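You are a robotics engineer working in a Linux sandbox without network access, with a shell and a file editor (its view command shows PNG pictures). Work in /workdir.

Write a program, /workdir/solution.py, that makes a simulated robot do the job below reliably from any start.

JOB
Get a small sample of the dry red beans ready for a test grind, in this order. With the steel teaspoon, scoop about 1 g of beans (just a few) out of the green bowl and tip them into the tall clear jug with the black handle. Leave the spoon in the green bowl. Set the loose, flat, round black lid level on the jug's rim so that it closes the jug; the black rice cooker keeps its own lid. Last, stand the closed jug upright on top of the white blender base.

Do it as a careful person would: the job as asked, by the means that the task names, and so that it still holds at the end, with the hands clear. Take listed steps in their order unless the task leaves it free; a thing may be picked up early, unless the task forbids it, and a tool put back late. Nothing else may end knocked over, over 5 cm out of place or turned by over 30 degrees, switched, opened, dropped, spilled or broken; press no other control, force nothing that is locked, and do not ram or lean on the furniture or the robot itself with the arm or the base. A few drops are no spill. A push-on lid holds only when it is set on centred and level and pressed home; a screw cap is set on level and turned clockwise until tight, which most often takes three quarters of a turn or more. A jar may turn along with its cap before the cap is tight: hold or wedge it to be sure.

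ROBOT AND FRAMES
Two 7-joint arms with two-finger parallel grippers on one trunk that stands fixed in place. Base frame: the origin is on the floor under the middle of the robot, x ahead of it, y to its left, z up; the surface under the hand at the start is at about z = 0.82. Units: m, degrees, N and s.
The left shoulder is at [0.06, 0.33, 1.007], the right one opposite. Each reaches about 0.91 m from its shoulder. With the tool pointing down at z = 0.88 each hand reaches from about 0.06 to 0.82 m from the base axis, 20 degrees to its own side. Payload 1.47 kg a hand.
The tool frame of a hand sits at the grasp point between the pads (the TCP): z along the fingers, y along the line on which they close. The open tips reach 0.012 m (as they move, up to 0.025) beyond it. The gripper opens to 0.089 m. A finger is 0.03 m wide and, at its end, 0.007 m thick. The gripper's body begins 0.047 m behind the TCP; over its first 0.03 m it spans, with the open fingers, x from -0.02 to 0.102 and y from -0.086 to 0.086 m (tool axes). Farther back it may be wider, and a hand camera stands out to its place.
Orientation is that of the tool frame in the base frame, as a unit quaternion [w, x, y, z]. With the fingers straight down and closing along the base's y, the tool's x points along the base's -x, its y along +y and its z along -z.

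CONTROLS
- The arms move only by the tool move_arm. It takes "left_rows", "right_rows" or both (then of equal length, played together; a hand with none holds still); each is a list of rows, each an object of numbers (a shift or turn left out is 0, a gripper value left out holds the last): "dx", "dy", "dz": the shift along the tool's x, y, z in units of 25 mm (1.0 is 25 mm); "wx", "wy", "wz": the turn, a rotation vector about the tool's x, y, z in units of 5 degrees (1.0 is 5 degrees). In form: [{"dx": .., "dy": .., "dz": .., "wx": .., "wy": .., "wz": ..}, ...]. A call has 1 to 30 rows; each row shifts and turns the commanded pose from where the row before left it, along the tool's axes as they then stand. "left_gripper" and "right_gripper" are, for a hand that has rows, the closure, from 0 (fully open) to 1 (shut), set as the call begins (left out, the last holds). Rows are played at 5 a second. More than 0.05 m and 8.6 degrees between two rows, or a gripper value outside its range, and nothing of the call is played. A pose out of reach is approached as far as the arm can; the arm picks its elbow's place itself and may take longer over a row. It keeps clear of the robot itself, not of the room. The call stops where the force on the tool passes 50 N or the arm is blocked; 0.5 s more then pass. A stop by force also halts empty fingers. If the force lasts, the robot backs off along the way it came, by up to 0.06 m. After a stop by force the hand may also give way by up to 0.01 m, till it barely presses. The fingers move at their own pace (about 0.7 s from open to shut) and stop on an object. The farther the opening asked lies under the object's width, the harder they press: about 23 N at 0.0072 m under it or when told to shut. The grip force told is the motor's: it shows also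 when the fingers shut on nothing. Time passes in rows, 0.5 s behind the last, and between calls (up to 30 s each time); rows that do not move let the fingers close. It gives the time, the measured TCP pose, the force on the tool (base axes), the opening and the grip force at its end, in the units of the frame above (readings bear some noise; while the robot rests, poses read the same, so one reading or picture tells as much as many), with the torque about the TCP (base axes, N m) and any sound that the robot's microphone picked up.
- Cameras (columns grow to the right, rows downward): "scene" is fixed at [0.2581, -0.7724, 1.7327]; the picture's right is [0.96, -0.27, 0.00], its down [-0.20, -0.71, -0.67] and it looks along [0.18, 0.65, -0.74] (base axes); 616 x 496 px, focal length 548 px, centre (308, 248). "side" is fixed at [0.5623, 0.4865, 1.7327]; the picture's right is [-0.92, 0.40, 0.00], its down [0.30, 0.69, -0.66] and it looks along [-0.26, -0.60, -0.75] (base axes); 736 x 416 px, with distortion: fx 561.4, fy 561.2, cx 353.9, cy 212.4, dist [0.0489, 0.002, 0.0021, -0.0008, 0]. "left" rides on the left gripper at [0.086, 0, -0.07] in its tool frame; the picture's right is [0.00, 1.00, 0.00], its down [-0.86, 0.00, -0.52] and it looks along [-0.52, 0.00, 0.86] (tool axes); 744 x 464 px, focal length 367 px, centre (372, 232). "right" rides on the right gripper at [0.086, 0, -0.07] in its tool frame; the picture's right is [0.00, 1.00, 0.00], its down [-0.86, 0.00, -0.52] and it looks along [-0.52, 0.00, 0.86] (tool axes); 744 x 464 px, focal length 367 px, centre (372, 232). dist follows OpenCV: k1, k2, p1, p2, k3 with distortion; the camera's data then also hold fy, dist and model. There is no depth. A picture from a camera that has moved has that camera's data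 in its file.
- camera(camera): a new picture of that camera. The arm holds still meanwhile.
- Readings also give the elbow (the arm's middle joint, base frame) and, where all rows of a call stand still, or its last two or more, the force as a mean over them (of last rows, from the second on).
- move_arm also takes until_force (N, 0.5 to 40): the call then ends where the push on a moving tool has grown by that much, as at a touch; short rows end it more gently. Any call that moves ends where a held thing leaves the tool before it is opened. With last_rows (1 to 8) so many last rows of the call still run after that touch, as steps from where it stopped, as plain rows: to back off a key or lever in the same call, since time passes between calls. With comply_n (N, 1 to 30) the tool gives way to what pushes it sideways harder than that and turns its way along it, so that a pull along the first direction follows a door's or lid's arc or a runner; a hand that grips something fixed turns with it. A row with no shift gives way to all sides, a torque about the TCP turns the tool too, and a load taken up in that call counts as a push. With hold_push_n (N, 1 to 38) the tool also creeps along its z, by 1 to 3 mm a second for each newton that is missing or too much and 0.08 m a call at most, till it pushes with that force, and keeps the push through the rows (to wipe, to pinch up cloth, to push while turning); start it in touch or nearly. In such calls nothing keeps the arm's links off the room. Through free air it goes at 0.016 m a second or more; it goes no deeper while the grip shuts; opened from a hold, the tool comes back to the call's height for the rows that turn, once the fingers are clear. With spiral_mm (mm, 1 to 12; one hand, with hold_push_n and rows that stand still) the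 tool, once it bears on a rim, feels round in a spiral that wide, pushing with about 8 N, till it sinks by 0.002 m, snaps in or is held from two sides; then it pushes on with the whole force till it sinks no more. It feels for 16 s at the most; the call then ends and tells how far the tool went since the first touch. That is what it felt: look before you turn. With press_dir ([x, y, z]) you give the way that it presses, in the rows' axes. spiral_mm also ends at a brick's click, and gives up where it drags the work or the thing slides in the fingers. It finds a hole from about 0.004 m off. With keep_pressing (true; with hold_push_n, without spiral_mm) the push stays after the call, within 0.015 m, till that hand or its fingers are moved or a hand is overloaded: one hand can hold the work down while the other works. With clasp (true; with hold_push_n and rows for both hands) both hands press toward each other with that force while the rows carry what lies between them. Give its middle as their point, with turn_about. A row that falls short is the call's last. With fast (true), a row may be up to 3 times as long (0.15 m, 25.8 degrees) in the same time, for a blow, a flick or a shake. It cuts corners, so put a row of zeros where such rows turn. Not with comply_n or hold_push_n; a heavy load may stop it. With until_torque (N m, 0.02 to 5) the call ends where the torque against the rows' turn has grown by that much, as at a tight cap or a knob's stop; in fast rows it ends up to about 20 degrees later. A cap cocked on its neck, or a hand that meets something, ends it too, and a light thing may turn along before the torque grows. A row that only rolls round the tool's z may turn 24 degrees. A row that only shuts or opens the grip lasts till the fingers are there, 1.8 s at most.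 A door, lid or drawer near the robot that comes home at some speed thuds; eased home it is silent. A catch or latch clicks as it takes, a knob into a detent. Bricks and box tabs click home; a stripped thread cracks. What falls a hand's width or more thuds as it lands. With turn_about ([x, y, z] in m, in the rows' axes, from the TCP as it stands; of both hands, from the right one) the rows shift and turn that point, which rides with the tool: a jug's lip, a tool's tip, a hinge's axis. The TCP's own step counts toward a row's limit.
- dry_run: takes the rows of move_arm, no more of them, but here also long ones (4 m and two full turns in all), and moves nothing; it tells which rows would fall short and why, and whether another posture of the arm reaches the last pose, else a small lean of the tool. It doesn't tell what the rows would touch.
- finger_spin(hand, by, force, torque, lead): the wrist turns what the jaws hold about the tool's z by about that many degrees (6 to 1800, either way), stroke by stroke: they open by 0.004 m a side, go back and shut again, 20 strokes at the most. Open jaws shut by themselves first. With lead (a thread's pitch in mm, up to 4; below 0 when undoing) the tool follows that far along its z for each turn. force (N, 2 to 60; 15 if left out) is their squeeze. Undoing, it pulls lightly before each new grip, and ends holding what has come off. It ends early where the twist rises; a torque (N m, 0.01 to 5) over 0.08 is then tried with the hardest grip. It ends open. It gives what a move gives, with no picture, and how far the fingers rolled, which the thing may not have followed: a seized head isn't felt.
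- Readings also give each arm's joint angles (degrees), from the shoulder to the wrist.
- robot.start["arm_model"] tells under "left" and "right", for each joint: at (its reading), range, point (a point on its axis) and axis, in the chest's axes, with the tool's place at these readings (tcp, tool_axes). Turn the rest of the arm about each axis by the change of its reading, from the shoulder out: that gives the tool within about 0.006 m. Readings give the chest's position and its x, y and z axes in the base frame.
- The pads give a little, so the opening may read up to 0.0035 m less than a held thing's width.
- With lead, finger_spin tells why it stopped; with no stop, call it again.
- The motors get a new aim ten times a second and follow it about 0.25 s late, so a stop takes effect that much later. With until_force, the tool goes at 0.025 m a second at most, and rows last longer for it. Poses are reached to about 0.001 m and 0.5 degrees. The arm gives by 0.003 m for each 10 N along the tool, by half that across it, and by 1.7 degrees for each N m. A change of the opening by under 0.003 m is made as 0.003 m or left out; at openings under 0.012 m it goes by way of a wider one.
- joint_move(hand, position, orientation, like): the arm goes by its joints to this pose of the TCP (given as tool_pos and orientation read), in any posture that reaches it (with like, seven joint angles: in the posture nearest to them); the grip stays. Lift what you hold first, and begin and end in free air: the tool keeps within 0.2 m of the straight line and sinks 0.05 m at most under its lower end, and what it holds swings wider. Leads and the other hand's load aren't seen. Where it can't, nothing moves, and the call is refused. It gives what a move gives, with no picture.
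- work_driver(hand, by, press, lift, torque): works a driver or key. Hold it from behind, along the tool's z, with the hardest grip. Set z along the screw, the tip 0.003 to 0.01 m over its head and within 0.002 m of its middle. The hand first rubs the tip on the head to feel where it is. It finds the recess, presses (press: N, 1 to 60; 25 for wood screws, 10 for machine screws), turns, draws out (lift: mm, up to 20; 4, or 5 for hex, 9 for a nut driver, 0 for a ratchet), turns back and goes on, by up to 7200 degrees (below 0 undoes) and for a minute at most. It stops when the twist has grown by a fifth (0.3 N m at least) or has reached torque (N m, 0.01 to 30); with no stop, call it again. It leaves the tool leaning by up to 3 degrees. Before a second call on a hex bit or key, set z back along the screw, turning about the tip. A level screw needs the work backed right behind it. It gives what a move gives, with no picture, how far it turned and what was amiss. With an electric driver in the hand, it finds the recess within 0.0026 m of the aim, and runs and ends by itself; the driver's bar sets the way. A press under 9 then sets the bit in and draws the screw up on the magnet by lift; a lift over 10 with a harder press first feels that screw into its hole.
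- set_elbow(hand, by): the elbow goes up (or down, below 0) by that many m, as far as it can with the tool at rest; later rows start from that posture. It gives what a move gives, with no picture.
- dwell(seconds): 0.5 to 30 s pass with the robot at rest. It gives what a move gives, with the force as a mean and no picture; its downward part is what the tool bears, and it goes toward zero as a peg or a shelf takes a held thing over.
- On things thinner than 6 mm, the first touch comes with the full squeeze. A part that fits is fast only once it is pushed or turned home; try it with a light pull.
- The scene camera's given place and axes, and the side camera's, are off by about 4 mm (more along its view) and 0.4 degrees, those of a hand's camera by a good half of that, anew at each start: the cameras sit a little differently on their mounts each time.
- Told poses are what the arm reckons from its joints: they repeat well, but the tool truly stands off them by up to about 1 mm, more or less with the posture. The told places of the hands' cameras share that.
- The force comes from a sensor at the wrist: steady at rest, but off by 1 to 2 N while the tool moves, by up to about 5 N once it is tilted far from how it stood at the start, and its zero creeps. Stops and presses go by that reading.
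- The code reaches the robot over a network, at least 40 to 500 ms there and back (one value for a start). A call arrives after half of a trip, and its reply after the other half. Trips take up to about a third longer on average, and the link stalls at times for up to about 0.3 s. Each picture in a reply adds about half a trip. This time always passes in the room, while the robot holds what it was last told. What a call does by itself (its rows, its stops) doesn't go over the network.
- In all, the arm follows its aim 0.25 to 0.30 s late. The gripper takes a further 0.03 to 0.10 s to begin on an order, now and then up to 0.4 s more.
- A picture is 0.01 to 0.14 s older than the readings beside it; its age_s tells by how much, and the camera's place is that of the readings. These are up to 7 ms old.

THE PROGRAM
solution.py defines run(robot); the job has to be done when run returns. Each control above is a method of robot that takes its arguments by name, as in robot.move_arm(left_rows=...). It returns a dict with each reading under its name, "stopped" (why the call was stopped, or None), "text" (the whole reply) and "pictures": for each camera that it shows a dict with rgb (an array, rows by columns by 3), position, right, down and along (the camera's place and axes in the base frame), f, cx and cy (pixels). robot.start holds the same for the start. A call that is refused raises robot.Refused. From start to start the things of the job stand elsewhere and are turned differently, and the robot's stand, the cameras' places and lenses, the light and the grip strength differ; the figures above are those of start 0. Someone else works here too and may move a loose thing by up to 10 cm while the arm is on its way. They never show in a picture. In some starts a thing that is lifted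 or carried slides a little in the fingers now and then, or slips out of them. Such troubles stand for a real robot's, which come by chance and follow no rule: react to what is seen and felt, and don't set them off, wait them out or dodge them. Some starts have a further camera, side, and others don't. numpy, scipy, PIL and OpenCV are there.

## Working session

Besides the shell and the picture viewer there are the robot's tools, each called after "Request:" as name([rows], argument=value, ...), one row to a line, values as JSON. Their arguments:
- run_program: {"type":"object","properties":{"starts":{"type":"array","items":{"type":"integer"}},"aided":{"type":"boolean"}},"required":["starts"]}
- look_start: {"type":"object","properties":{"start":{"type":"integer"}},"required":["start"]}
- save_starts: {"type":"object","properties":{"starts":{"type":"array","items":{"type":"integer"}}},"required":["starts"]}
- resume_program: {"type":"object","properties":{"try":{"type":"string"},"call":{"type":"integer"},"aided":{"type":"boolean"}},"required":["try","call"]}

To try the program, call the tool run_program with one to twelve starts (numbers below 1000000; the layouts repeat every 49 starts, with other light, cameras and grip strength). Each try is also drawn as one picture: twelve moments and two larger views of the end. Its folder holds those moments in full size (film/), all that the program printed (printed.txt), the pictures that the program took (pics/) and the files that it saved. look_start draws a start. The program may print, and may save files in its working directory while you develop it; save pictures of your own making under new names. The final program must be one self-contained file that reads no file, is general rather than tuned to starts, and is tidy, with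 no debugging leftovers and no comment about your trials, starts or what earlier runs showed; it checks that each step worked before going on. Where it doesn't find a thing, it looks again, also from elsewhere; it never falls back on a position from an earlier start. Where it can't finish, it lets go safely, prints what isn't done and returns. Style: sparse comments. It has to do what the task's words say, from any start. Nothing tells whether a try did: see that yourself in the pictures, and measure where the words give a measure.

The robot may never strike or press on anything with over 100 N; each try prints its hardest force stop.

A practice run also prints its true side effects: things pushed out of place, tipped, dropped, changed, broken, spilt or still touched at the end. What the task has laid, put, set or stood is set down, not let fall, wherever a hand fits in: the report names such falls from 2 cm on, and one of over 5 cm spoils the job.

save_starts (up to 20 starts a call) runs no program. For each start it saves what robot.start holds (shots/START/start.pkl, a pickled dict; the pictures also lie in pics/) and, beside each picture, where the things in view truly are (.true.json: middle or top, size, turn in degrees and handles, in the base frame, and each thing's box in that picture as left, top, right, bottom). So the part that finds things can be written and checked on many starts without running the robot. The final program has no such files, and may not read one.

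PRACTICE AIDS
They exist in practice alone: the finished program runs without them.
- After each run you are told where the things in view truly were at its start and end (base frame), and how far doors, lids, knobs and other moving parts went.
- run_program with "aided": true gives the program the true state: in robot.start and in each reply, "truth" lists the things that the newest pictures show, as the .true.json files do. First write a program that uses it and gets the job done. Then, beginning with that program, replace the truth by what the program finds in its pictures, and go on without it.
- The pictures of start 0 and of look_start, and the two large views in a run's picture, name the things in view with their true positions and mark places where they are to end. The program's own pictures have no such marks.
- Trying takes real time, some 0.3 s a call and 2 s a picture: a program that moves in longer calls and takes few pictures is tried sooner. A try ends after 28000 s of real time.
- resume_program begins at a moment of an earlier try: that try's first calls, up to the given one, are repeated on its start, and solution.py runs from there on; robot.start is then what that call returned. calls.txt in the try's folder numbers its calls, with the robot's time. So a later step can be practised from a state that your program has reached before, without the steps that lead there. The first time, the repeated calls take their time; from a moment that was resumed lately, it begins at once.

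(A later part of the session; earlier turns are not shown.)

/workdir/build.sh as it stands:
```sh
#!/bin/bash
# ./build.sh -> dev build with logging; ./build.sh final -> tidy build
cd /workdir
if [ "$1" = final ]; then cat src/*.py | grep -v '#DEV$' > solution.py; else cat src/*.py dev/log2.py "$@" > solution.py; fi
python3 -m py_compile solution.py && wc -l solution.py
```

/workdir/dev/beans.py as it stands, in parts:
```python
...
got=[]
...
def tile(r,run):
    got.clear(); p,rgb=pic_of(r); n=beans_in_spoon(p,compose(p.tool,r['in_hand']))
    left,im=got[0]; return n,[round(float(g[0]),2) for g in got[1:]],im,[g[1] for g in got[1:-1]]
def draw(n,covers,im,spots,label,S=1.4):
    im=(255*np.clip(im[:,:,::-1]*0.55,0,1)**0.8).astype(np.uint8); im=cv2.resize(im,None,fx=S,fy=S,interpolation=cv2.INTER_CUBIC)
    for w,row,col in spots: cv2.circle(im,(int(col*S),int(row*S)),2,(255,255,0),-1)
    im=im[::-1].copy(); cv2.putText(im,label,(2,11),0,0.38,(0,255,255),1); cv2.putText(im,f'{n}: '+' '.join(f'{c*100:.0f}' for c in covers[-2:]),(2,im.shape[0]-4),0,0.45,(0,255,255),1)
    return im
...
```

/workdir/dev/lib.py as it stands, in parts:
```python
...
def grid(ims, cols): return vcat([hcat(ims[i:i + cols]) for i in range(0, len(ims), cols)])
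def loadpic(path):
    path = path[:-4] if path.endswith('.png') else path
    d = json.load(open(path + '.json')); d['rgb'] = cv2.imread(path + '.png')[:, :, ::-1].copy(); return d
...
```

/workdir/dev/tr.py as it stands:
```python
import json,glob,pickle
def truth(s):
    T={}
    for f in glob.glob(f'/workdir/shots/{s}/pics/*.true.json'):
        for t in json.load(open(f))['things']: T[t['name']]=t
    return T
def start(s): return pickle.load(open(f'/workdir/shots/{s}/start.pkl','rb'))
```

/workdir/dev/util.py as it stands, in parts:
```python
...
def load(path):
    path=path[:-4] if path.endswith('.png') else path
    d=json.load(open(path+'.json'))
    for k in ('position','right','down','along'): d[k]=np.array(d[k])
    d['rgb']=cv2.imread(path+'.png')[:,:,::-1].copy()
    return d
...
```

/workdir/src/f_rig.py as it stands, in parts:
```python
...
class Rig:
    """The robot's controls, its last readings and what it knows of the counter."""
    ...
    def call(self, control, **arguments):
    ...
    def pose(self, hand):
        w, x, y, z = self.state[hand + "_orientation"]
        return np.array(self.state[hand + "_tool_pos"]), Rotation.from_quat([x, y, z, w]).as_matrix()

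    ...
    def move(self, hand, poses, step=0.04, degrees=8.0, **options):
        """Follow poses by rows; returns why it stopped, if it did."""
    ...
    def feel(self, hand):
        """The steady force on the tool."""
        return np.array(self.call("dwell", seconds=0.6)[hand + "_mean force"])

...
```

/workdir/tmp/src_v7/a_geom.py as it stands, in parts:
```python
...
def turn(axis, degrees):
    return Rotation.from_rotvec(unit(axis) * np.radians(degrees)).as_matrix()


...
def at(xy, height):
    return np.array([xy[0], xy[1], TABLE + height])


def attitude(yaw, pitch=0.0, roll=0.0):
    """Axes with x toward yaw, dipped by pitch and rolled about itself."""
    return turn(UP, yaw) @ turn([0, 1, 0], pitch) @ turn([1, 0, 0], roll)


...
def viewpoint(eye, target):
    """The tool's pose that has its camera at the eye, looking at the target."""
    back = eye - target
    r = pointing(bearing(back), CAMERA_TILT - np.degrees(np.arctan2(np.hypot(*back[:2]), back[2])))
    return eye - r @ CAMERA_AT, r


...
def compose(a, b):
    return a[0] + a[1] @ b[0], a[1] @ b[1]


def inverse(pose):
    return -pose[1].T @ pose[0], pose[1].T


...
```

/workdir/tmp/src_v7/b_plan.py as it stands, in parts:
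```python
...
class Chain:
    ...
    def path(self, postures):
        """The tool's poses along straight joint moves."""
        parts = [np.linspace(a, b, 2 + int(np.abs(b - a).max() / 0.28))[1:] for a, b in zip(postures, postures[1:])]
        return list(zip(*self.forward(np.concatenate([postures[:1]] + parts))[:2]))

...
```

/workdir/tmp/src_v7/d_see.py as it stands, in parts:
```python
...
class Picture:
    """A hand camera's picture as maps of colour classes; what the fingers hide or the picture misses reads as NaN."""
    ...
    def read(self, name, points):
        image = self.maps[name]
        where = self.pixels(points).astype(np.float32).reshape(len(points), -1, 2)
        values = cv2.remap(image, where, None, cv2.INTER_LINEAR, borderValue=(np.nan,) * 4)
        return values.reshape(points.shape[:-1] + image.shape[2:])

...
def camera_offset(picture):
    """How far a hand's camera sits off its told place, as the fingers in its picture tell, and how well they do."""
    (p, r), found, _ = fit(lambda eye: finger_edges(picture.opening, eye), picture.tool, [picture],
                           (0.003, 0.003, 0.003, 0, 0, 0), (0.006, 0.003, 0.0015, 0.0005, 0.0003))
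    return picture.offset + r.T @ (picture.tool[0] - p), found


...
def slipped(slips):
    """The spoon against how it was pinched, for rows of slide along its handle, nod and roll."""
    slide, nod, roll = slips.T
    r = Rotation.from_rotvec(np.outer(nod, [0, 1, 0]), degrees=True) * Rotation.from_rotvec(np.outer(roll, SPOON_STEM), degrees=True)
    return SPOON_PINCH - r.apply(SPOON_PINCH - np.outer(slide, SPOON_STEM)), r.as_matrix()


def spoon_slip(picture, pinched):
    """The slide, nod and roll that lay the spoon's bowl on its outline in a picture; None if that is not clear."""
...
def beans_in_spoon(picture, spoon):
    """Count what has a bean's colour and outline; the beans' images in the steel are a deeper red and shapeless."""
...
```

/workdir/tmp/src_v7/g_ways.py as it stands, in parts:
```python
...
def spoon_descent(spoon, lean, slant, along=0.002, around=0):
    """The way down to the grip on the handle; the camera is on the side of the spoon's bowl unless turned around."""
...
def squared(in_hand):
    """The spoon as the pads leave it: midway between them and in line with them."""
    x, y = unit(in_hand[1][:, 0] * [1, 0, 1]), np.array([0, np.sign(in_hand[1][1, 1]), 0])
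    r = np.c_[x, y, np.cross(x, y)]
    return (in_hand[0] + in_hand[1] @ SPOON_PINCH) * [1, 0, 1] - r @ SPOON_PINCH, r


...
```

View /workdir/tmp/m.png

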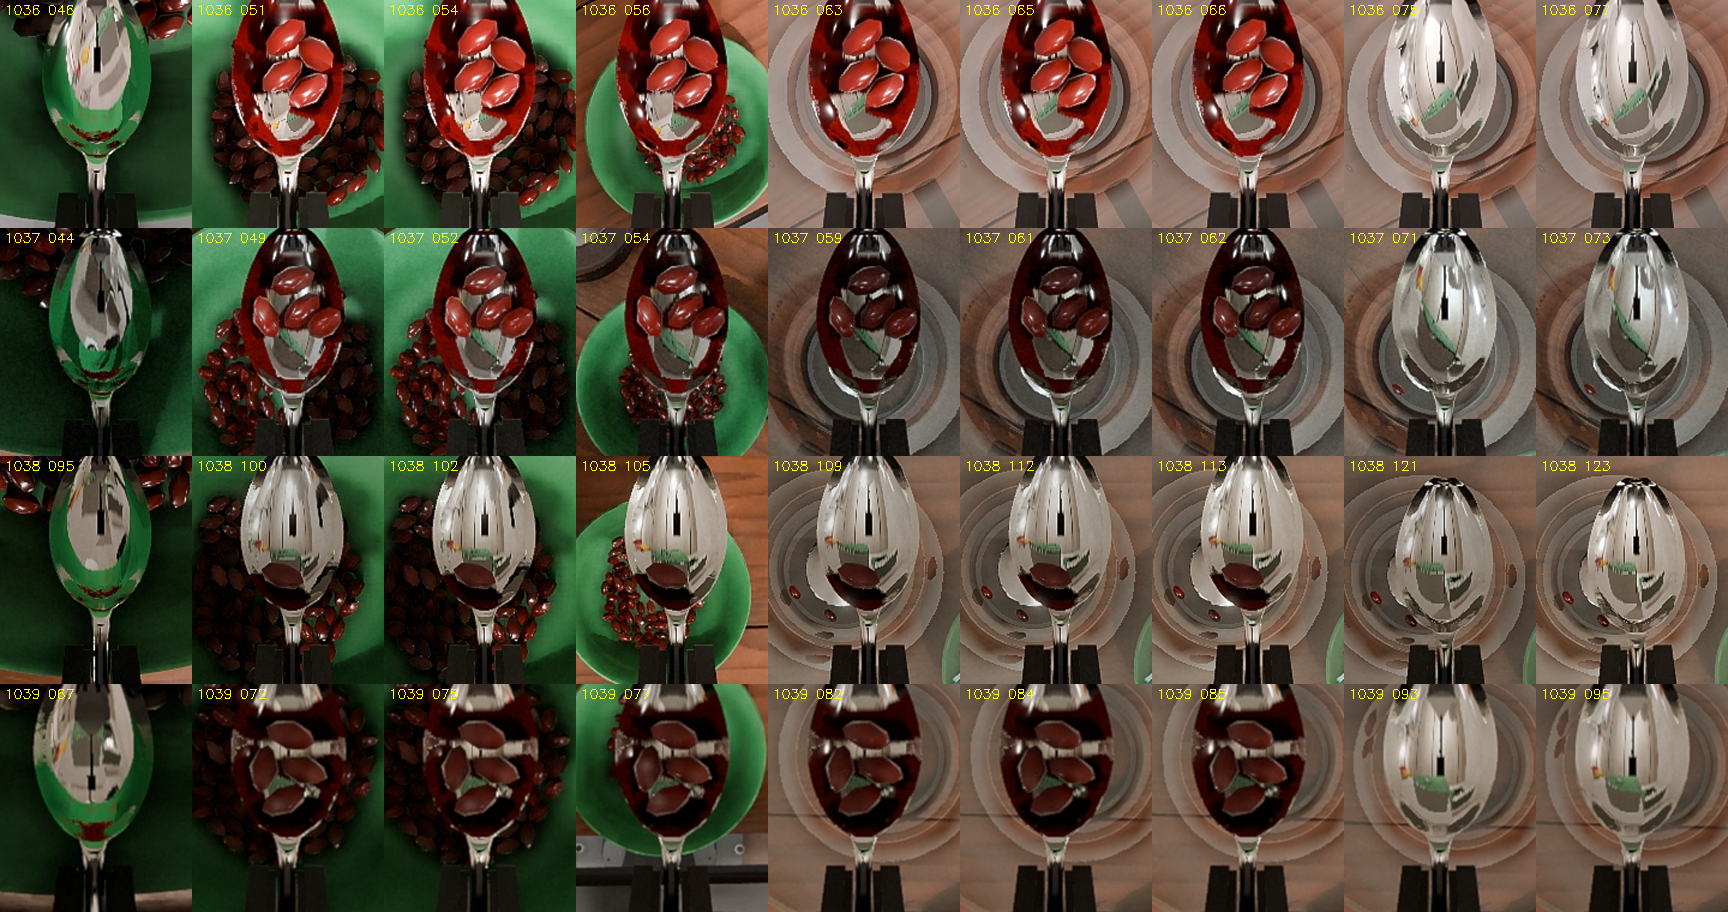

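```bash
cd /workdir; python3 - <<'EOF'
import glob, json, os, cv2, numpy as np
d='runs/034_start1037'
ims=[]
for j in sorted(glob.glob(d+'/pics/*.json')):
    n=int(os.path.basename(j)[:3])
    if n<70: continue
    c=json.load(open(j)); A=np.array([c['right'],c['down'],c['along']])
    for tag,p in (('t',[0.47,-0.005,0.845]),('b',[0.694,-0.098,0.995])):
        if tag=='t' and n>140 or tag=='b' and n<=140: continue
        v=A@(np.array(p)-c['position'])
        if v[2]<0.05: continue
        u=np.array([c['cx'],c['cy']])+c['f']*v[:2]/v[2]
        if not(0<u[0]<744 and 0<u[1]<464) or np.linalg.norm(v)>0.62: continue
        h=int(0.075*c['f']/v[2]); im=cv2.imread(j[:-5]+'.png')
        crop=cv2.resize(cv2.getRectSubPix(im,(2*h,2*h),tuple(map(float,u))),(260,260),interpolation=cv2.INTER_CUBIC)
        crop=(255*(crop/255.0)**0.7).astype(np.uint8)
        cv2.putText(crop,os.path.basename(j)[:-5]+f' {np.linalg.norm(v):.2f}',(4,14),0,0.45,(0,255,255),1); ims.append(crop)
print(len(ims))
while len(ims)%7: ims.append(np.zeros_like(ims[0]))
cv2.imwrite('tmp/m.png',np.vstack([np.hstack(ims[i:i+7]) for i in range(0,len(ims),7)]))
EOF
```

```text
15
```

View /workdir/tmp/m.png

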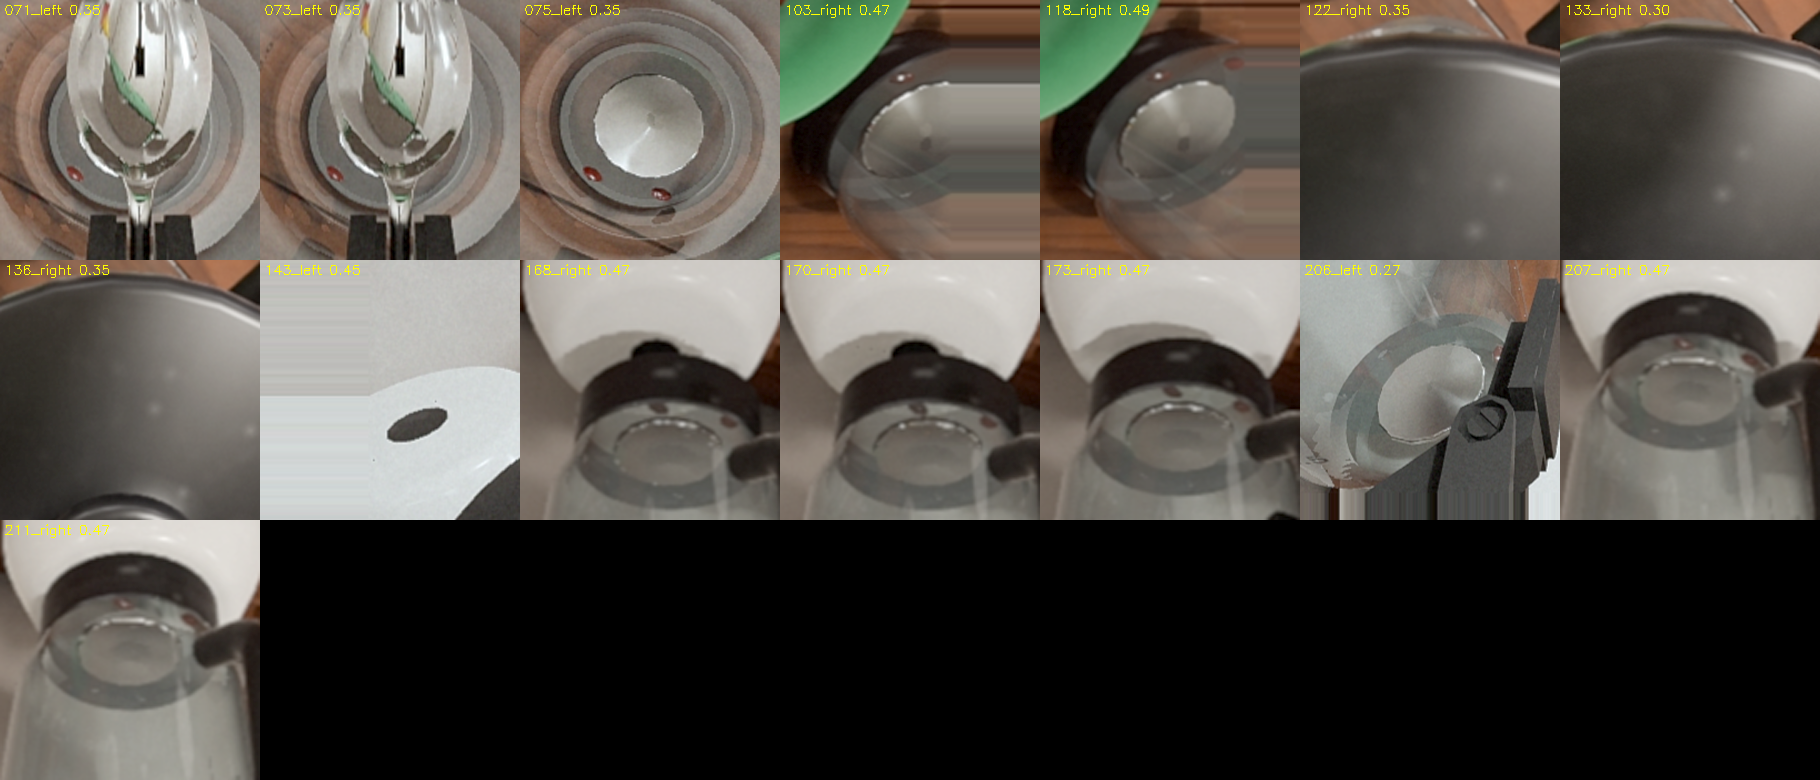

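```bash
cd /workdir; ls runs/034_start1037/pics/*.png | tail -12; python3 - <<'EOF'
import glob, json, os, cv2, numpy as np
rows=[]
for s,jug in ((1037,(0.47,-0.005)),(1036,(0.47,0.12)),(1038,(0.513,0.08)),(1039,(0.506,0.081))):
    d=f'runs/034_start{s}'
    J=sorted(glob.glob(d+'/pics/*_left.json')+glob.glob(d+'/pics/*_right.json'))[-2:]
    rows.append(np.hstack([cv2.imread(j[:-5]+'.png') for j in J]))
    cv2.putText(rows[-1],str(s),(4,20),0,0.7,(0,255,255),2)
cv2.imwrite('tmp/m.png',np.vstack(rows[:2])); cv2.imwrite('tmp/m2.png',np.vstack(rows[2:]))
EOF
```

```text
runs/034_start1037/pics/161_left.png
runs/034_start1037/pics/162_right.png
runs/034_start1037/pics/163_right.png
runs/034_start1037/pics/168_right.png
runs/034_start1037/pics/169_left.png
runs/034_start1037/pics/170_right.png
runs/034_start1037/pics/172_left.png
runs/034_start1037/pics/173_right.png
runs/034_start1037/pics/206_left.png
runs/034_start1037/pics/207_right.png
runs/034_start1037/pics/210_left.png
runs/034_start1037/pics/211_right.png
```

View /workdir/tmp/m.png

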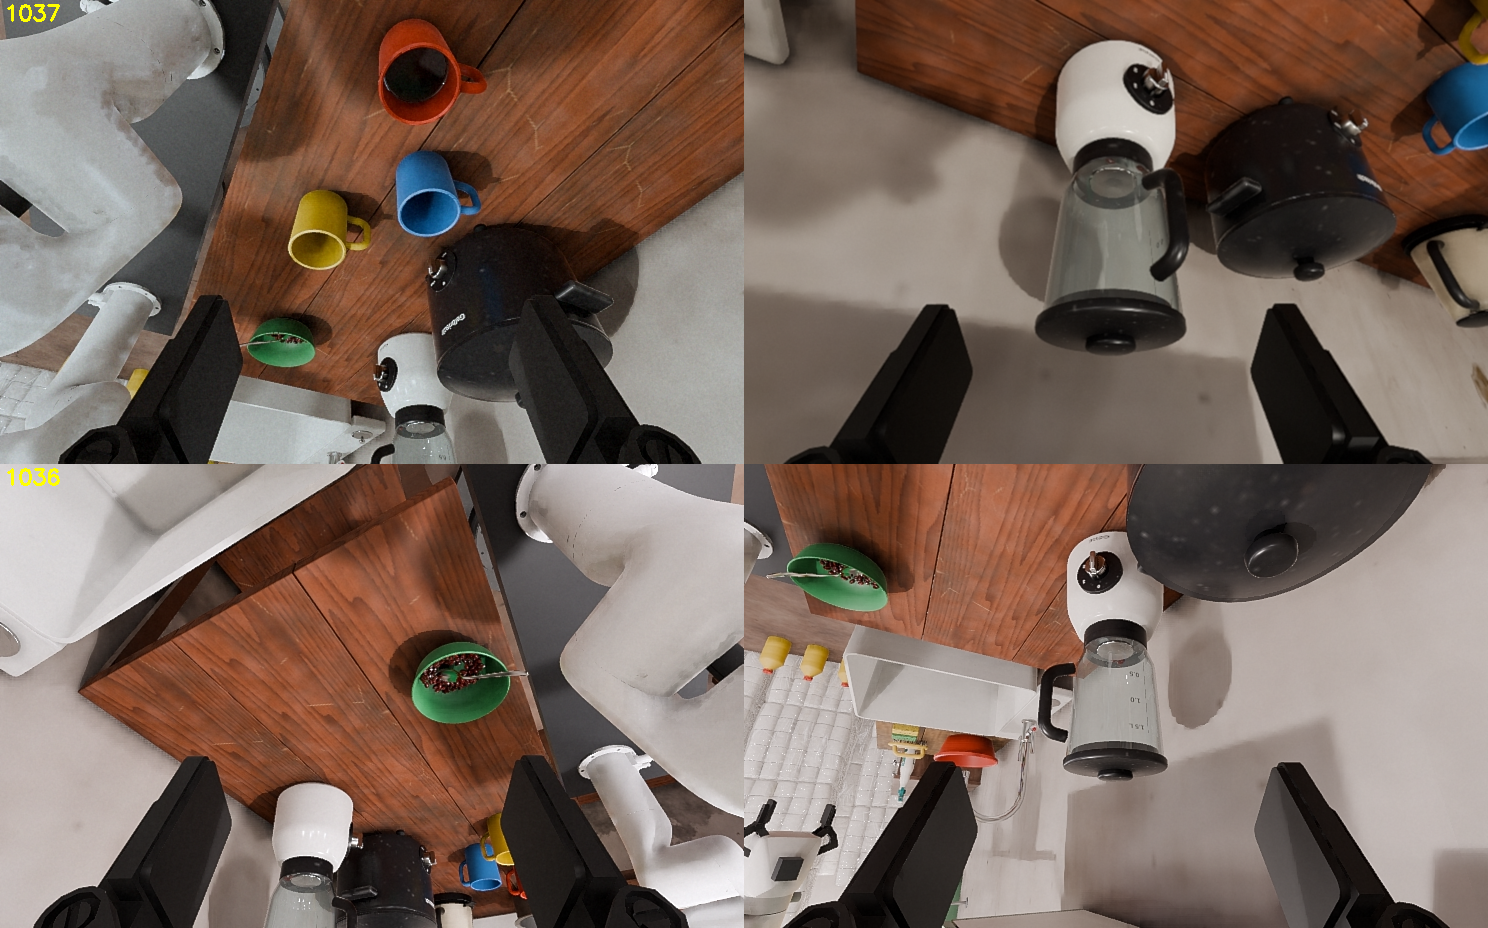

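```bash
cd /workdir; sed -n 118,150p runs/034_start1037/calls.txt | tr '\n' ';'; echo; for f in 157 158 159 160 161 162 163 168 169; do for j in runs/034_start1037/pics/${f}_*.json; do [ -f $j ] && echo $j $(cut -c1-140 $j); done; done; cat dev/e15.py | head -30
```

```text
118 166.1 s move_arm;119 170.8 s joint_move;120 170.9 s camera;121 171.1 s camera;122 177.2 s move_arm;123 177.2 s camera;124 177.4 s camera;125 180.2 s move_arm;126 181.4 s dwell;127 182.4 s move_arm;128 182.4 s camera;129 185.3 s move_arm;130 185.4 s camera;131 185.5 s camera;132 186.9 s move_arm;133 187.0 s camera;134 187.2 s camera;135 190.0 s move_arm;136 190.1 s camera;137 190.2 s camera;138 190.4 s camera;139 192.2 s move_arm;140 195.9 s move_arm;141 198.9 s move_arm;142 199.0 s camera;143 199.1 s camera;144 199.3 s camera;145 200.5 s move_arm;146 200.5 s camera;147 200.7 s camera;148 202.1 s move_arm;149 203.2 s dwell;150 205.6 s move_arm;
runs/034_start1037/pics/158_left.json {"position": [0.3595, 0.0568, 1.1041], "right": [-0.9972, -0.0755, -0.0036], "down": [-0.0476, 0.6647, -0.7456], "along": [0.0587, -0.7434,
runs/034_start1037/pics/159_right.json {"position": [0.2251, -0.5671, 1.271], "right": [-0.716, 0.6981, 0.0002], "down": [0.236, 0.2416, 0.9413], "along": [0.6571, 0.674, -0.3377]
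runs/034_start1037/pics/161_left.json {"position": [0.3571, 0.0548, 1.2536], "right": [-0.9965, -0.0832, -0.0103], "down": [-0.0481, 0.6683, -0.7423], "along": [0.0687, -0.7392,
runs/034_start1037/pics/162_right.json {"position": [0.2252, -0.567, 1.271], "right": [-0.7165, 0.6976, -0.0002], "down": [0.2356, 0.2422, 0.9412], "along": [0.6567, 0.6743, -0.33
runs/034_start1037/pics/163_right.json {"position": [0.2252, -0.567, 1.271], "right": [-0.7165, 0.6976, -0.0003], "down": [0.2356, 0.2422, 0.9412], "along": [0.6567, 0.6743, -0.33
runs/034_start1037/pics/168_right.json {"position": [0.3791, -0.2748, 1.2902], "right": [-0.4974, 0.8675, 0.0029], "down": [0.4535, 0.2571, 0.8534], "along": [0.7396, 0.4258, -0.5
runs/034_start1037/pics/169_left.json {"position": [0.5772, -0.0337, 1.255], "right": [-0.9976, -0.0673, -0.0183], "down": [-0.0316, 0.6706, -0.7412], "along": [0.0622, -0.7387,
_Job, _run = Job, run
def run(robot):
    global Job
    job = restored(robot)
    job.beans_done = True; job.counter.missing.add('lid'); job.counter.doubt['lid'] = 0.1
    job.survey = job.fetch_beans = lambda: None
    def first():
        if not job.setbacks: raise Trouble('test')
    job.leave_spoon = first
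    Job = lambda r: job
    _run(robot)
```

```bash
cd /workdir; cat > dev/e16.py <<'EOF'
def run(robot):
    rig = Rig(robot)
    p, r = viewpoint(np.array([0.45, -0.22, 1.25]), np.array([0.47, 0.0, 1.04]))
    x, y, z, w = Rotation.from_matrix(r).as_quat().tolist()
    rig.call("joint_move", hand="right", position=p.tolist(), orientation=[w, x, y, z])
    rig.call("camera", camera="right")
    p0, r0 = rig.pose("left")
    c = np.array([0.47, -0.005, 1.06])
    for axis, a in (([1, 0, 0], 15), ([1, 0, 0], 30), ([1, 0, 0], 42), ([1, 0, 0], 0), ([0, 1, 0], 30), ([0, 1, 0], 0)):
        t = turn(axis, a)
        print(rig.move("left", [(c + t @ (p0 - c), t @ r0)], step=0.015, degrees=5))
        rig.feel("left")
        rig.call("camera", camera="right")
EOF
./build.sh dev/e16.py
```

```text
2028 solution.py
```

Request:
resume_program(try="034_start1037", call=138)

```text
start 1037: the program ran to its end; ended at 211 s after 20 calls; force stops 0; side effects: blender jug is still touched; picture: runs/035_start1037/film.png
truly, at the start (base frame, m): teaspoon middle [0.243, 0.148, 0.827], turned 84.0 degrees; plastic bowl middle [0.39, -0.145, 0.85], turned 180.0 degrees; blender jug middle [0.445, -0.005, 0.923], turned -180.0 degrees; blender lid middle [0.412, -0.332, 0.839], turned 122.0 degrees; blender middle [0.69, -0.095, 0.895], turned -92.0 degrees; blender speed dial middle [0.597, -0.091, 0.905], turned to 0.0 degrees (shut 0.0, open 120.0); plastic mug middle [0.347, 0.211, 0.868], turned 20.0 degrees
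truly, at the end (base frame, m): teaspoon middle [0.361, -0.144, 0.864], turned 0.0 degrees; plastic bowl middle [0.39, -0.145, 0.85], turned 180.0 degrees; blender jug middle [0.447, -0.017, 1.115], turned -176.0 degrees; blender lid middle [0.473, 0.019, 1.219], turned 174.0 degrees; blender middle [0.69, -0.095, 0.895], turned -92.0 degrees; blender speed dial middle [0.597, -0.091, 0.905], turned to 0.0 degrees (shut 0.0, open 120.0); blender drive middle [0.69, -0.095, 0.966], turned to -0.0 degrees (shut 0.0, open 180.0); plastic mug middle [0.347, 0.211, 0.868], turned 20.0 degrees; rice cooker lid middle [0.663, 0.215, 1.035], turned -90.0 degrees; rice cooker heat dial middle [0.533, 0.215, 0.872], turned to 210.0 degrees (shut 210.0, open 0.0)
truly, parts that move: blender speed dial turns from 0 (shut) to 120 (open) degrees: 0 at the start, 0 to 0 on the way, 0 at the end; rice cooker heat dial turns from 210 (shut) to 0 (open) degrees: 210 at the start, 210 to 210 on the way, 210 at the end; blender drive turns from 0 (shut) to 180 (open) degrees: -0 at the start, -0 to -0 on the way, -0 at the end
None
None
out of reach
out of reach
None
None
```

```bash
cd /workdir; ./build.sh final; python3 - <<'EOF'
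import glob, json, os, cv2, numpy as np
d='runs/035_start1037'
ims=[]
for j in sorted(glob.glob(d+'/pics/*_right.json'))[-7:]:
    im=cv2.imread(j[:-5]+'.png')[70:330,242:502]
    im=cv2.resize(im,(455,455),interpolation=cv2.INTER_CUBIC); im=(255*(im/255.0)**0.7).astype(np.uint8)
    cv2.putText(im,os.path.basename(j)[:-5],(4,14),0,0.45,(0,255,255),1); ims.append(im)
while len(ims)%4: ims.append(np.zeros_like(ims[0]))
cv2.imwrite('tmp/m.png',np.vstack([np.hstack(ims[i:i+4]) for i in range(0,len(ims),4)]))
EOF
```

```text
1947 solution.py
```

View /workdir/tmp/m.png

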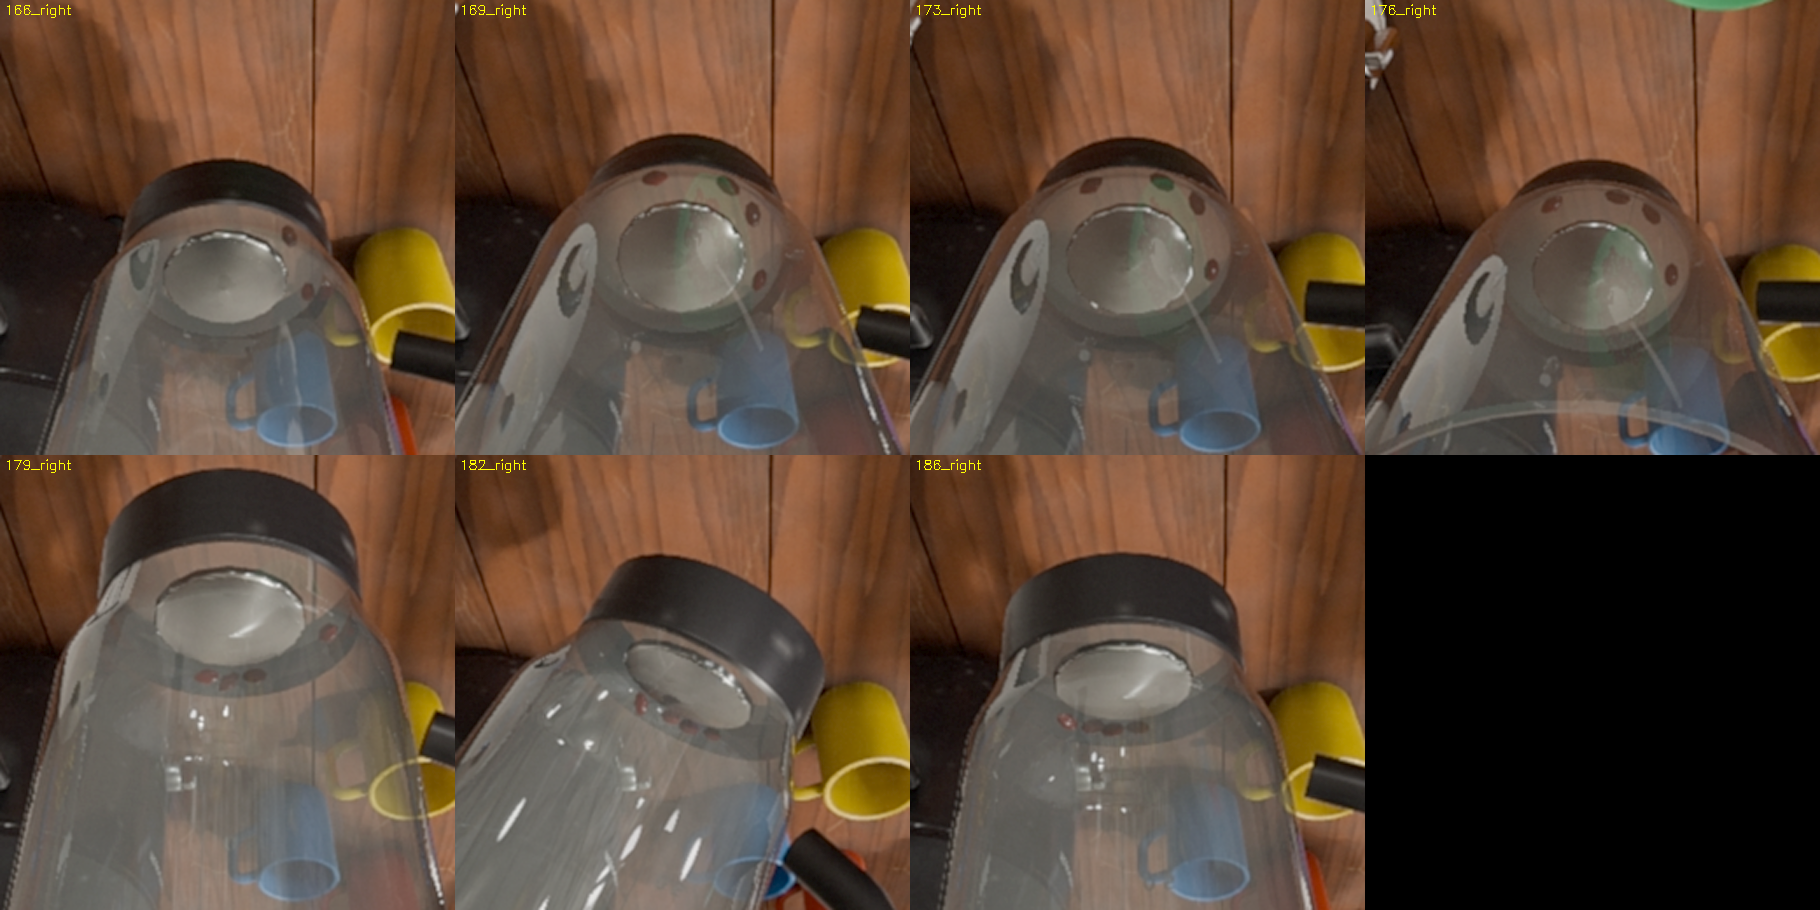

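```bash
cd /workdir; python3 - <<'EOF'
import glob, json, os, cv2, numpy as np
d='runs/034_start1032'
J=[(j,json.load(open(j))) for j in sorted(glob.glob(d+'/pics/*_left.json'))]
ims=[]
for j,c in J:
    if c['position'][2]>1.12 and c['position'][2]<1.22 and np.hypot(c['position'][0]-0.47,c['position'][1]-0.174)<0.09:
        im=cv2.imread(j[:-5]+'.png')[100:290,292:452]
        im=cv2.resize(im,(224,266),interpolation=cv2.INTER_CUBIC)
        cv2.putText(im,os.path.basename(j)[:3],(4,14),0,0.45,(0,255,255),1); ims.append(im)
print(len(ims))
while len(ims)%8: ims.append(np.zeros_like(ims[0]))
cv2.imwrite('tmp/m.png',np.vstack([np.hstack(ims[i:i+8]) for i in range(0,len(ims),8)]))
EOF
```

```text
24
```

View /workdir/tmp/m.png

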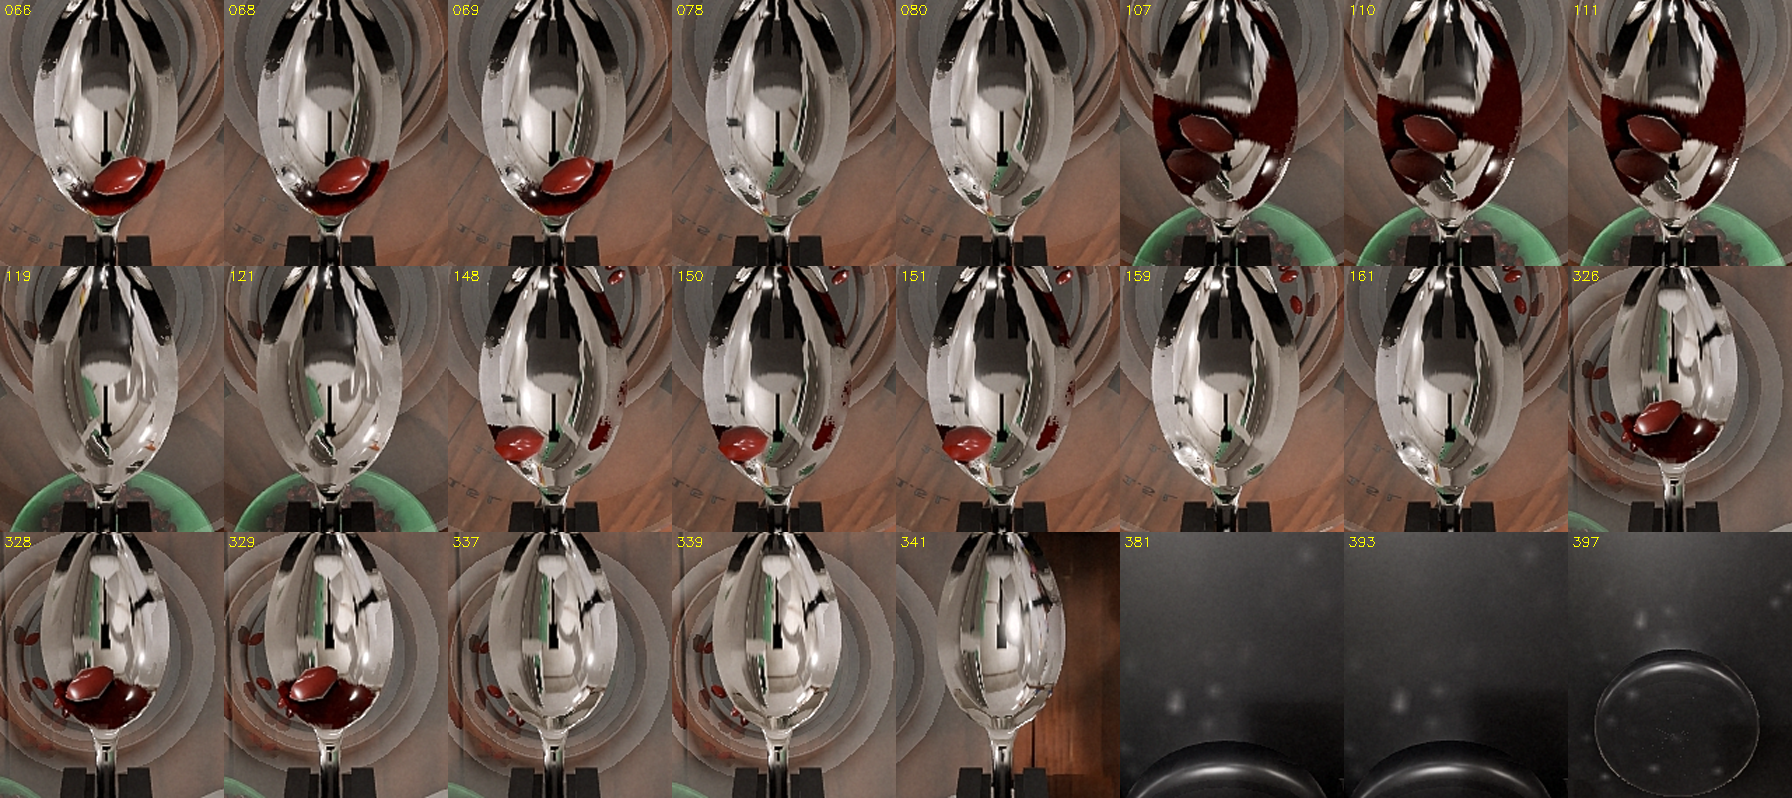

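```bash
cd /workdir; cat dev/beans.py | head -50; cat dev/marks.py
```

```text
exec(open('/workdir/dev/marks.py').read())
got=[]
def BEANMAP(*a): got.append(a)
def tile(r,run):
    got.clear(); p,rgb=pic_of(r); n=beans_in_spoon(p,compose(p.tool,r['in_hand']))
    left,im=got[0]; return n,[round(float(g[0]),2) for g in got[1:]],im,[g[1] for g in got[1:-1]]
def draw(n,covers,im,spots,label,S=1.4):
    im=(255*np.clip(im[:,:,::-1]*0.55,0,1)**0.8).astype(np.uint8); im=cv2.resize(im,None,fx=S,fy=S,interpolation=cv2.INTER_CUBIC)
    for w,row,col in spots: cv2.circle(im,(int(col*S),int(row*S)),2,(255,255,0),-1)
    im=im[::-1].copy(); cv2.putText(im,label,(2,11),0,0.38,(0,255,255),1); cv2.putText(im,f'{n}: '+' '.join(f'{c*100:.0f}' for c in covers[-2:]),(2,im.shape[0]-4),0,0.45,(0,255,255),1)
    return im
if __name__=='__main__':
    ims=[]
    for run in sys.argv[1:]:
        for r in rows(run):
            if (r['mark'] or '') in os.environ.get('MARKS','count over').split() and r['held']=='spoon' and r['cam']==r['holder']:
                t=tile(r,run)
                if t[0] or t[1][-1]>0.25 or os.environ.get('ALL'): ims.append(draw(*t,f"{run.split('start')[1]} {r['n']} {r['mark'][:2]}"))
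    print(len(ims))
    for k in range(0,len(ims),60): cv2.imwrite(f'tmp/b{k//60}.png',grid(ims[k:k+60],12))
exec(open('/workdir/dev/lib.py').read())
def rows(run):
    R = pickle.load(open(f'/workdir/runs/{run}/pics.pkl','rb'))
    F = sorted((f for f in glob.glob(f'/workdir/runs/{run}/pics/*.png') if not os.path.basename(f).startswith('000_')), key=lambda f: int(os.path.basename(f).split('_')[0]))
    F = F[-len(R):] if len(F) > len(R) else F
    return [dict(n=r[0], cam=r[1], opening=r[2], offset=r[3], held=r[4], holder=r[5], in_hand=r[6], poses=r[7], truth=r[8], mark=r[9], file=f) for r, f in zip(R, F)]
def pic_of(r):
    d = loadpic(r['file']); return Picture(d, r['opening'], r['offset']), d['rgb']
def crop(rgb, c, h, size=300, gamma=0.75, label=None):
    S = size / 2 / h; M = np.array([[S, 0, size / 2 - S * c[0]], [0, S, size / 2 - S * c[1]]])
    im = cv2.warpAffine((255 * (rgb[:, :, ::-1] / 255.) ** gamma).astype(np.uint8), M, (size, size), flags=cv2.INTER_CUBIC)
    if label: cv2.putText(im, label, (3, 13), 0, 0.42, (0, 255, 255), 1)
    return im
```

```bash
cd /workdir; cat dev/lib.py | head -30; cat > tmp/t60.py <<'EOF'
exec(open('/workdir/dev/beans.py').read().split("if __name__")[0])
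sp=(at((0.3,0),0),attitude(0))
d='runs/034_start1032/pics/'
offs=[camera_offset(Picture(loadpic(d+f),0.0888)) for f in ('000_left.png',)]
print(offs); off=offs[0][0]
ims=[]
for lean in (25,):
  pinched=squared(compose(inverse(spoon_descent(sp,lean,15)[-1]),sp))
  for n in (66,68,107,110,148,150,326,328):
    p=Picture(loadpic(d+f'{n:03d}_left.png'),0.007,off)
    s=spoon_slip(p,compose(p.tool,pinched))
    if s is None: print(n,None); continue
    ih=compose(pinched,[part[0] for part in slipped(s[None])])
    got.clear(); c=beans_in_spoon(p,compose(p.tool,ih)); print(n,s,c,[round(float(g[0]),2) for g in got[1:]])
    ims.append(draw(c,[round(float(g[0]),2) for g in got[1:]],got[0][1],[g[1] for g in got[1:-1]],str(n),S=2.2))
    ims.append(cv2.cvtColor(cv2.resize((255*got[0][0].clip(0,1)).astype(np.uint8),None,fx=2.2,fy=2.2)[::-1].copy(),cv2.COLOR_GRAY2BGR))
cv2.imwrite('tmp/m.png',grid(ims,8))
EOF
OMP_NUM_THREADS=1 python3 tmp/t60.py
```

```text
import sys, os, glob, json, pickle, time, warnings
os.chdir('/workdir')
for _f in sorted(glob.glob('/workdir/src/*.py')): exec(compile(open(_f).read(), _f, 'exec'))
sys.path.insert(0, '/workdir/dev')
from tr import truth, start
np.set_printoptions(precision=4, suppress=True, linewidth=170)
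def hcat(ims):
    h = max(i.shape[0] for i in ims); return np.hstack([np.pad(i, ((0, h - i.shape[0]), (0, 3), (0, 0))) for i in ims])
def vcat(ims):
    w = max(i.shape[1] for i in ims); return np.vstack([np.pad(i, ((0, 3), (0, w - i.shape[1]), (0, 0))) for i in ims])
def grid(ims, cols): return vcat([hcat(ims[i:i + cols]) for i in range(0, len(ims), cols)])
def loadpic(path):
    path = path[:-4] if path.endswith('.png') else path
    d = json.load(open(path + '.json')); d['rgb'] = cv2.imread(path + '.png')[:, :, ::-1].copy(); return d
NAMES = {'bowl': 'plastic bowl', 'lid': 'blender lid', 'base': 'blender', 'spoon': 'teaspoon', 'jug': 'blender jug'}
def true_pose(T, name):
    t = T[NAMES[name]]; c = np.array(t['centre'][:2])
    if name == 'jug': c = c - 0.025 * heading(t['yaw'])[:2]
    return at(c, 0), attitude(t['yaw'])
def overlay(pic, rgb, edges, pose, size=400, reach=0.002, gamma=0.7, label=None):
    p, r = pose; G = edges(r.T @ (pic.eye - p))
    uv = np.concatenate([pic.pixels(p + P @ r.T) for _, P, _ in G]); uv = uv[(uv[:, 0] > -50) & (uv[:, 0] < 800) & (uv[:, 1] > -50) & (uv[:, 1] < 520)]
    if not len(uv): return np.zeros((size, size, 3), np.uint8)
    c = (uv.max(0) + uv.min(0)) / 2; h = np.ptp(uv, axis=0).max() / 2 * 1.1 + 4; S = size / 2 / h
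    M = np.array([[S, 0, size / 2 - S * c[0]], [0, S, size / 2 - S * c[1]]])
    im = cv2.warpAffine((255 * (rgb[:, :, ::-1] / 255.) ** gamma).astype(np.uint8), M, (size, size), flags=cv2.INTER_CUBIC)
    for k, P, N in G:
        W = p + P @ r.T; m, cl = pic.edges(k, W, N @ r.T, reach)
        for u, c_ in zip(pic.pixels(W) @ M[:, :2].T + M[:, 2], cl):
            cv2.circle(im, tuple(np.round(u).astype(int).tolist()), 1, (255, 128, 0) if np.isnan(c_) else (0, 255, 255) if c_ > 0.3 else (255, 0, 255), -1)
[(array([-0.0008,  0.0013,  0.0002]), 0.5975609756097561)]
66 [  0.  -19.5  -2. ] 1 [0.89, 0.16]
68 [  0.  -19.5  -2. ] 1 [0.88, 0.15]
107 [ -0.0002 -20.       0.    ] 1 [0.84, 0.51]
110 [ -0.0002 -20.       0.    ] 1 [0.84, 0.54]
148 None
150 None
326 [ 0.0005 -4.      2.    ] 1 [0.82, 0.22]
328 [ 0.0005 -4.5     2.    ] 1 [0.83, 0.19]
```

View /workdir/tmp/m.png

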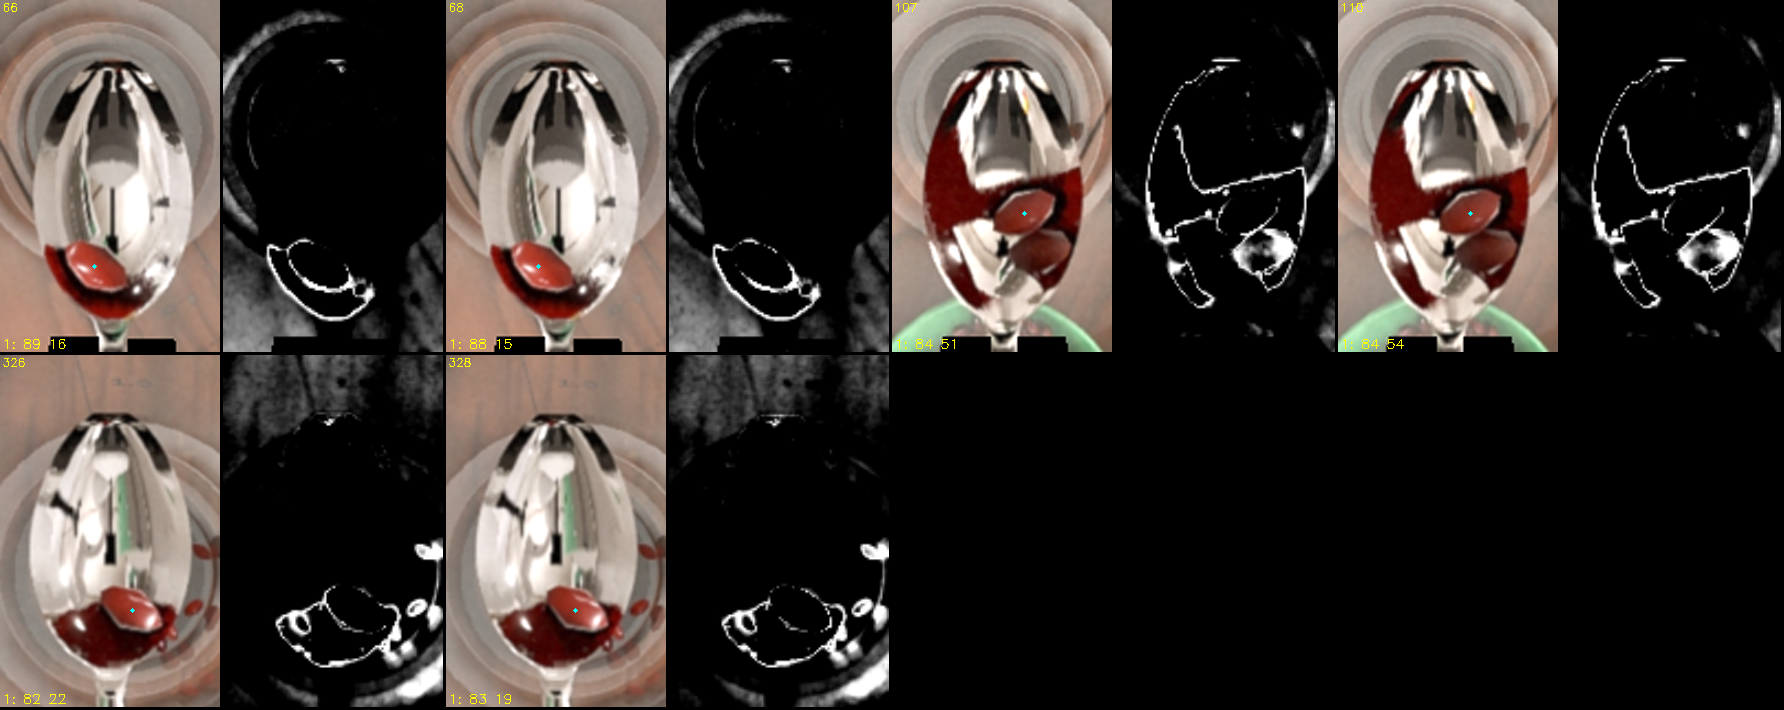

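```bash
cd /workdir; cat > tmp/t61.py <<'EOF'
exec(open('/workdir/dev/beans.py').read().split("if __name__")[0])
out=[]
runs=sorted(os.path.basename(d) for a in sys.argv[2:] for d in glob.glob('runs/'+a))
for run in runs:
    try: R=rows(run)
    except Exception as e: continue
    prev=-9
    for r in R:
        if r['mark']=='count' and r['held']=='spoon' and r['cam']==r['holder']:
            if r['n']-prev<=2: prev=r['n']; continue
            prev=r['n']
            t=tile(r,run); out.append((run,r['n'],t[0],t[1],draw(*t,f"{run[1:3]} {run.split('start')[1]} {r['n']}")))
pickle.dump(out,open(sys.argv[1],'wb'))
EOF
export OMP_NUM_THREADS=1; (python3 tmp/t61.py tmp/sc1.pkl '033_*' '028_*' &  python3 tmp/t61.py tmp/sc2.pkl '031_*' '027_*' '025_*'; wait); python3 - <<'EOF'
import pickle, numpy as np
o=pickle.load(open('/workdir/tmp/sc1.pkl','rb'))+pickle.load(open('/workdir/tmp/sc2.pkl','rb'))
print(len(o))
nxt=np.array([x[3][-1] for x in o]); low=np.array([x[3][-2] for x in o if x[2]]); n=np.array([x[2] for x in o])
print('next',np.histogram(nxt,np.arange(0,0.6,0.04))); print('next, loaded',np.histogram(nxt[n>0],np.arange(0,0.6,0.04))[0]);print('low',np.histogram(low,np.arange(0.56,1.0,0.04)))
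EOF
```

```text
356
next (array([50, 54, 37, 31, 39, 46, 32, 20, 12,  8, 13,  4,  3,  7]), array([0.  , 0.04, 0.08, 0.12, 0.16, 0.2 , 0.24, 0.28, 0.32, 0.36, 0.4 ,
       0.44, 0.48, 0.52, 0.56]))
next, loaded [ 0  7 17 26 35 44 31 20 12  8 13  4  3  6]
low (array([ 7,  6, 24, 20, 17, 29, 32, 40, 33, 15]), array([0.56, 0.6 , 0.64, 0.68, 0.72, 0.76, 0.8 , 0.84, 0.88, 0.92, 0.96]))
```

```bash
cd /workdir; python3 - <<'EOF'
exec(open('/workdir/dev/lib.py').read())
o=pickle.load(open('/workdir/tmp/sc1.pkl','rb'))+pickle.load(open('/workdir/tmp/sc2.pkl','rb'))
a=sorted([x for x in o if x[3][-1]>0.38],key=lambda x:-x[3][-1])
b=sorted([x for x in o if x[2] and x[3][-2]<0.63],key=lambda x:-x[3][-2])
cv2.imwrite('tmp/m.png',grid([x[4] for x in b+a],12)); print(len(a),len(b))
EOF
```

```text
32 11
```

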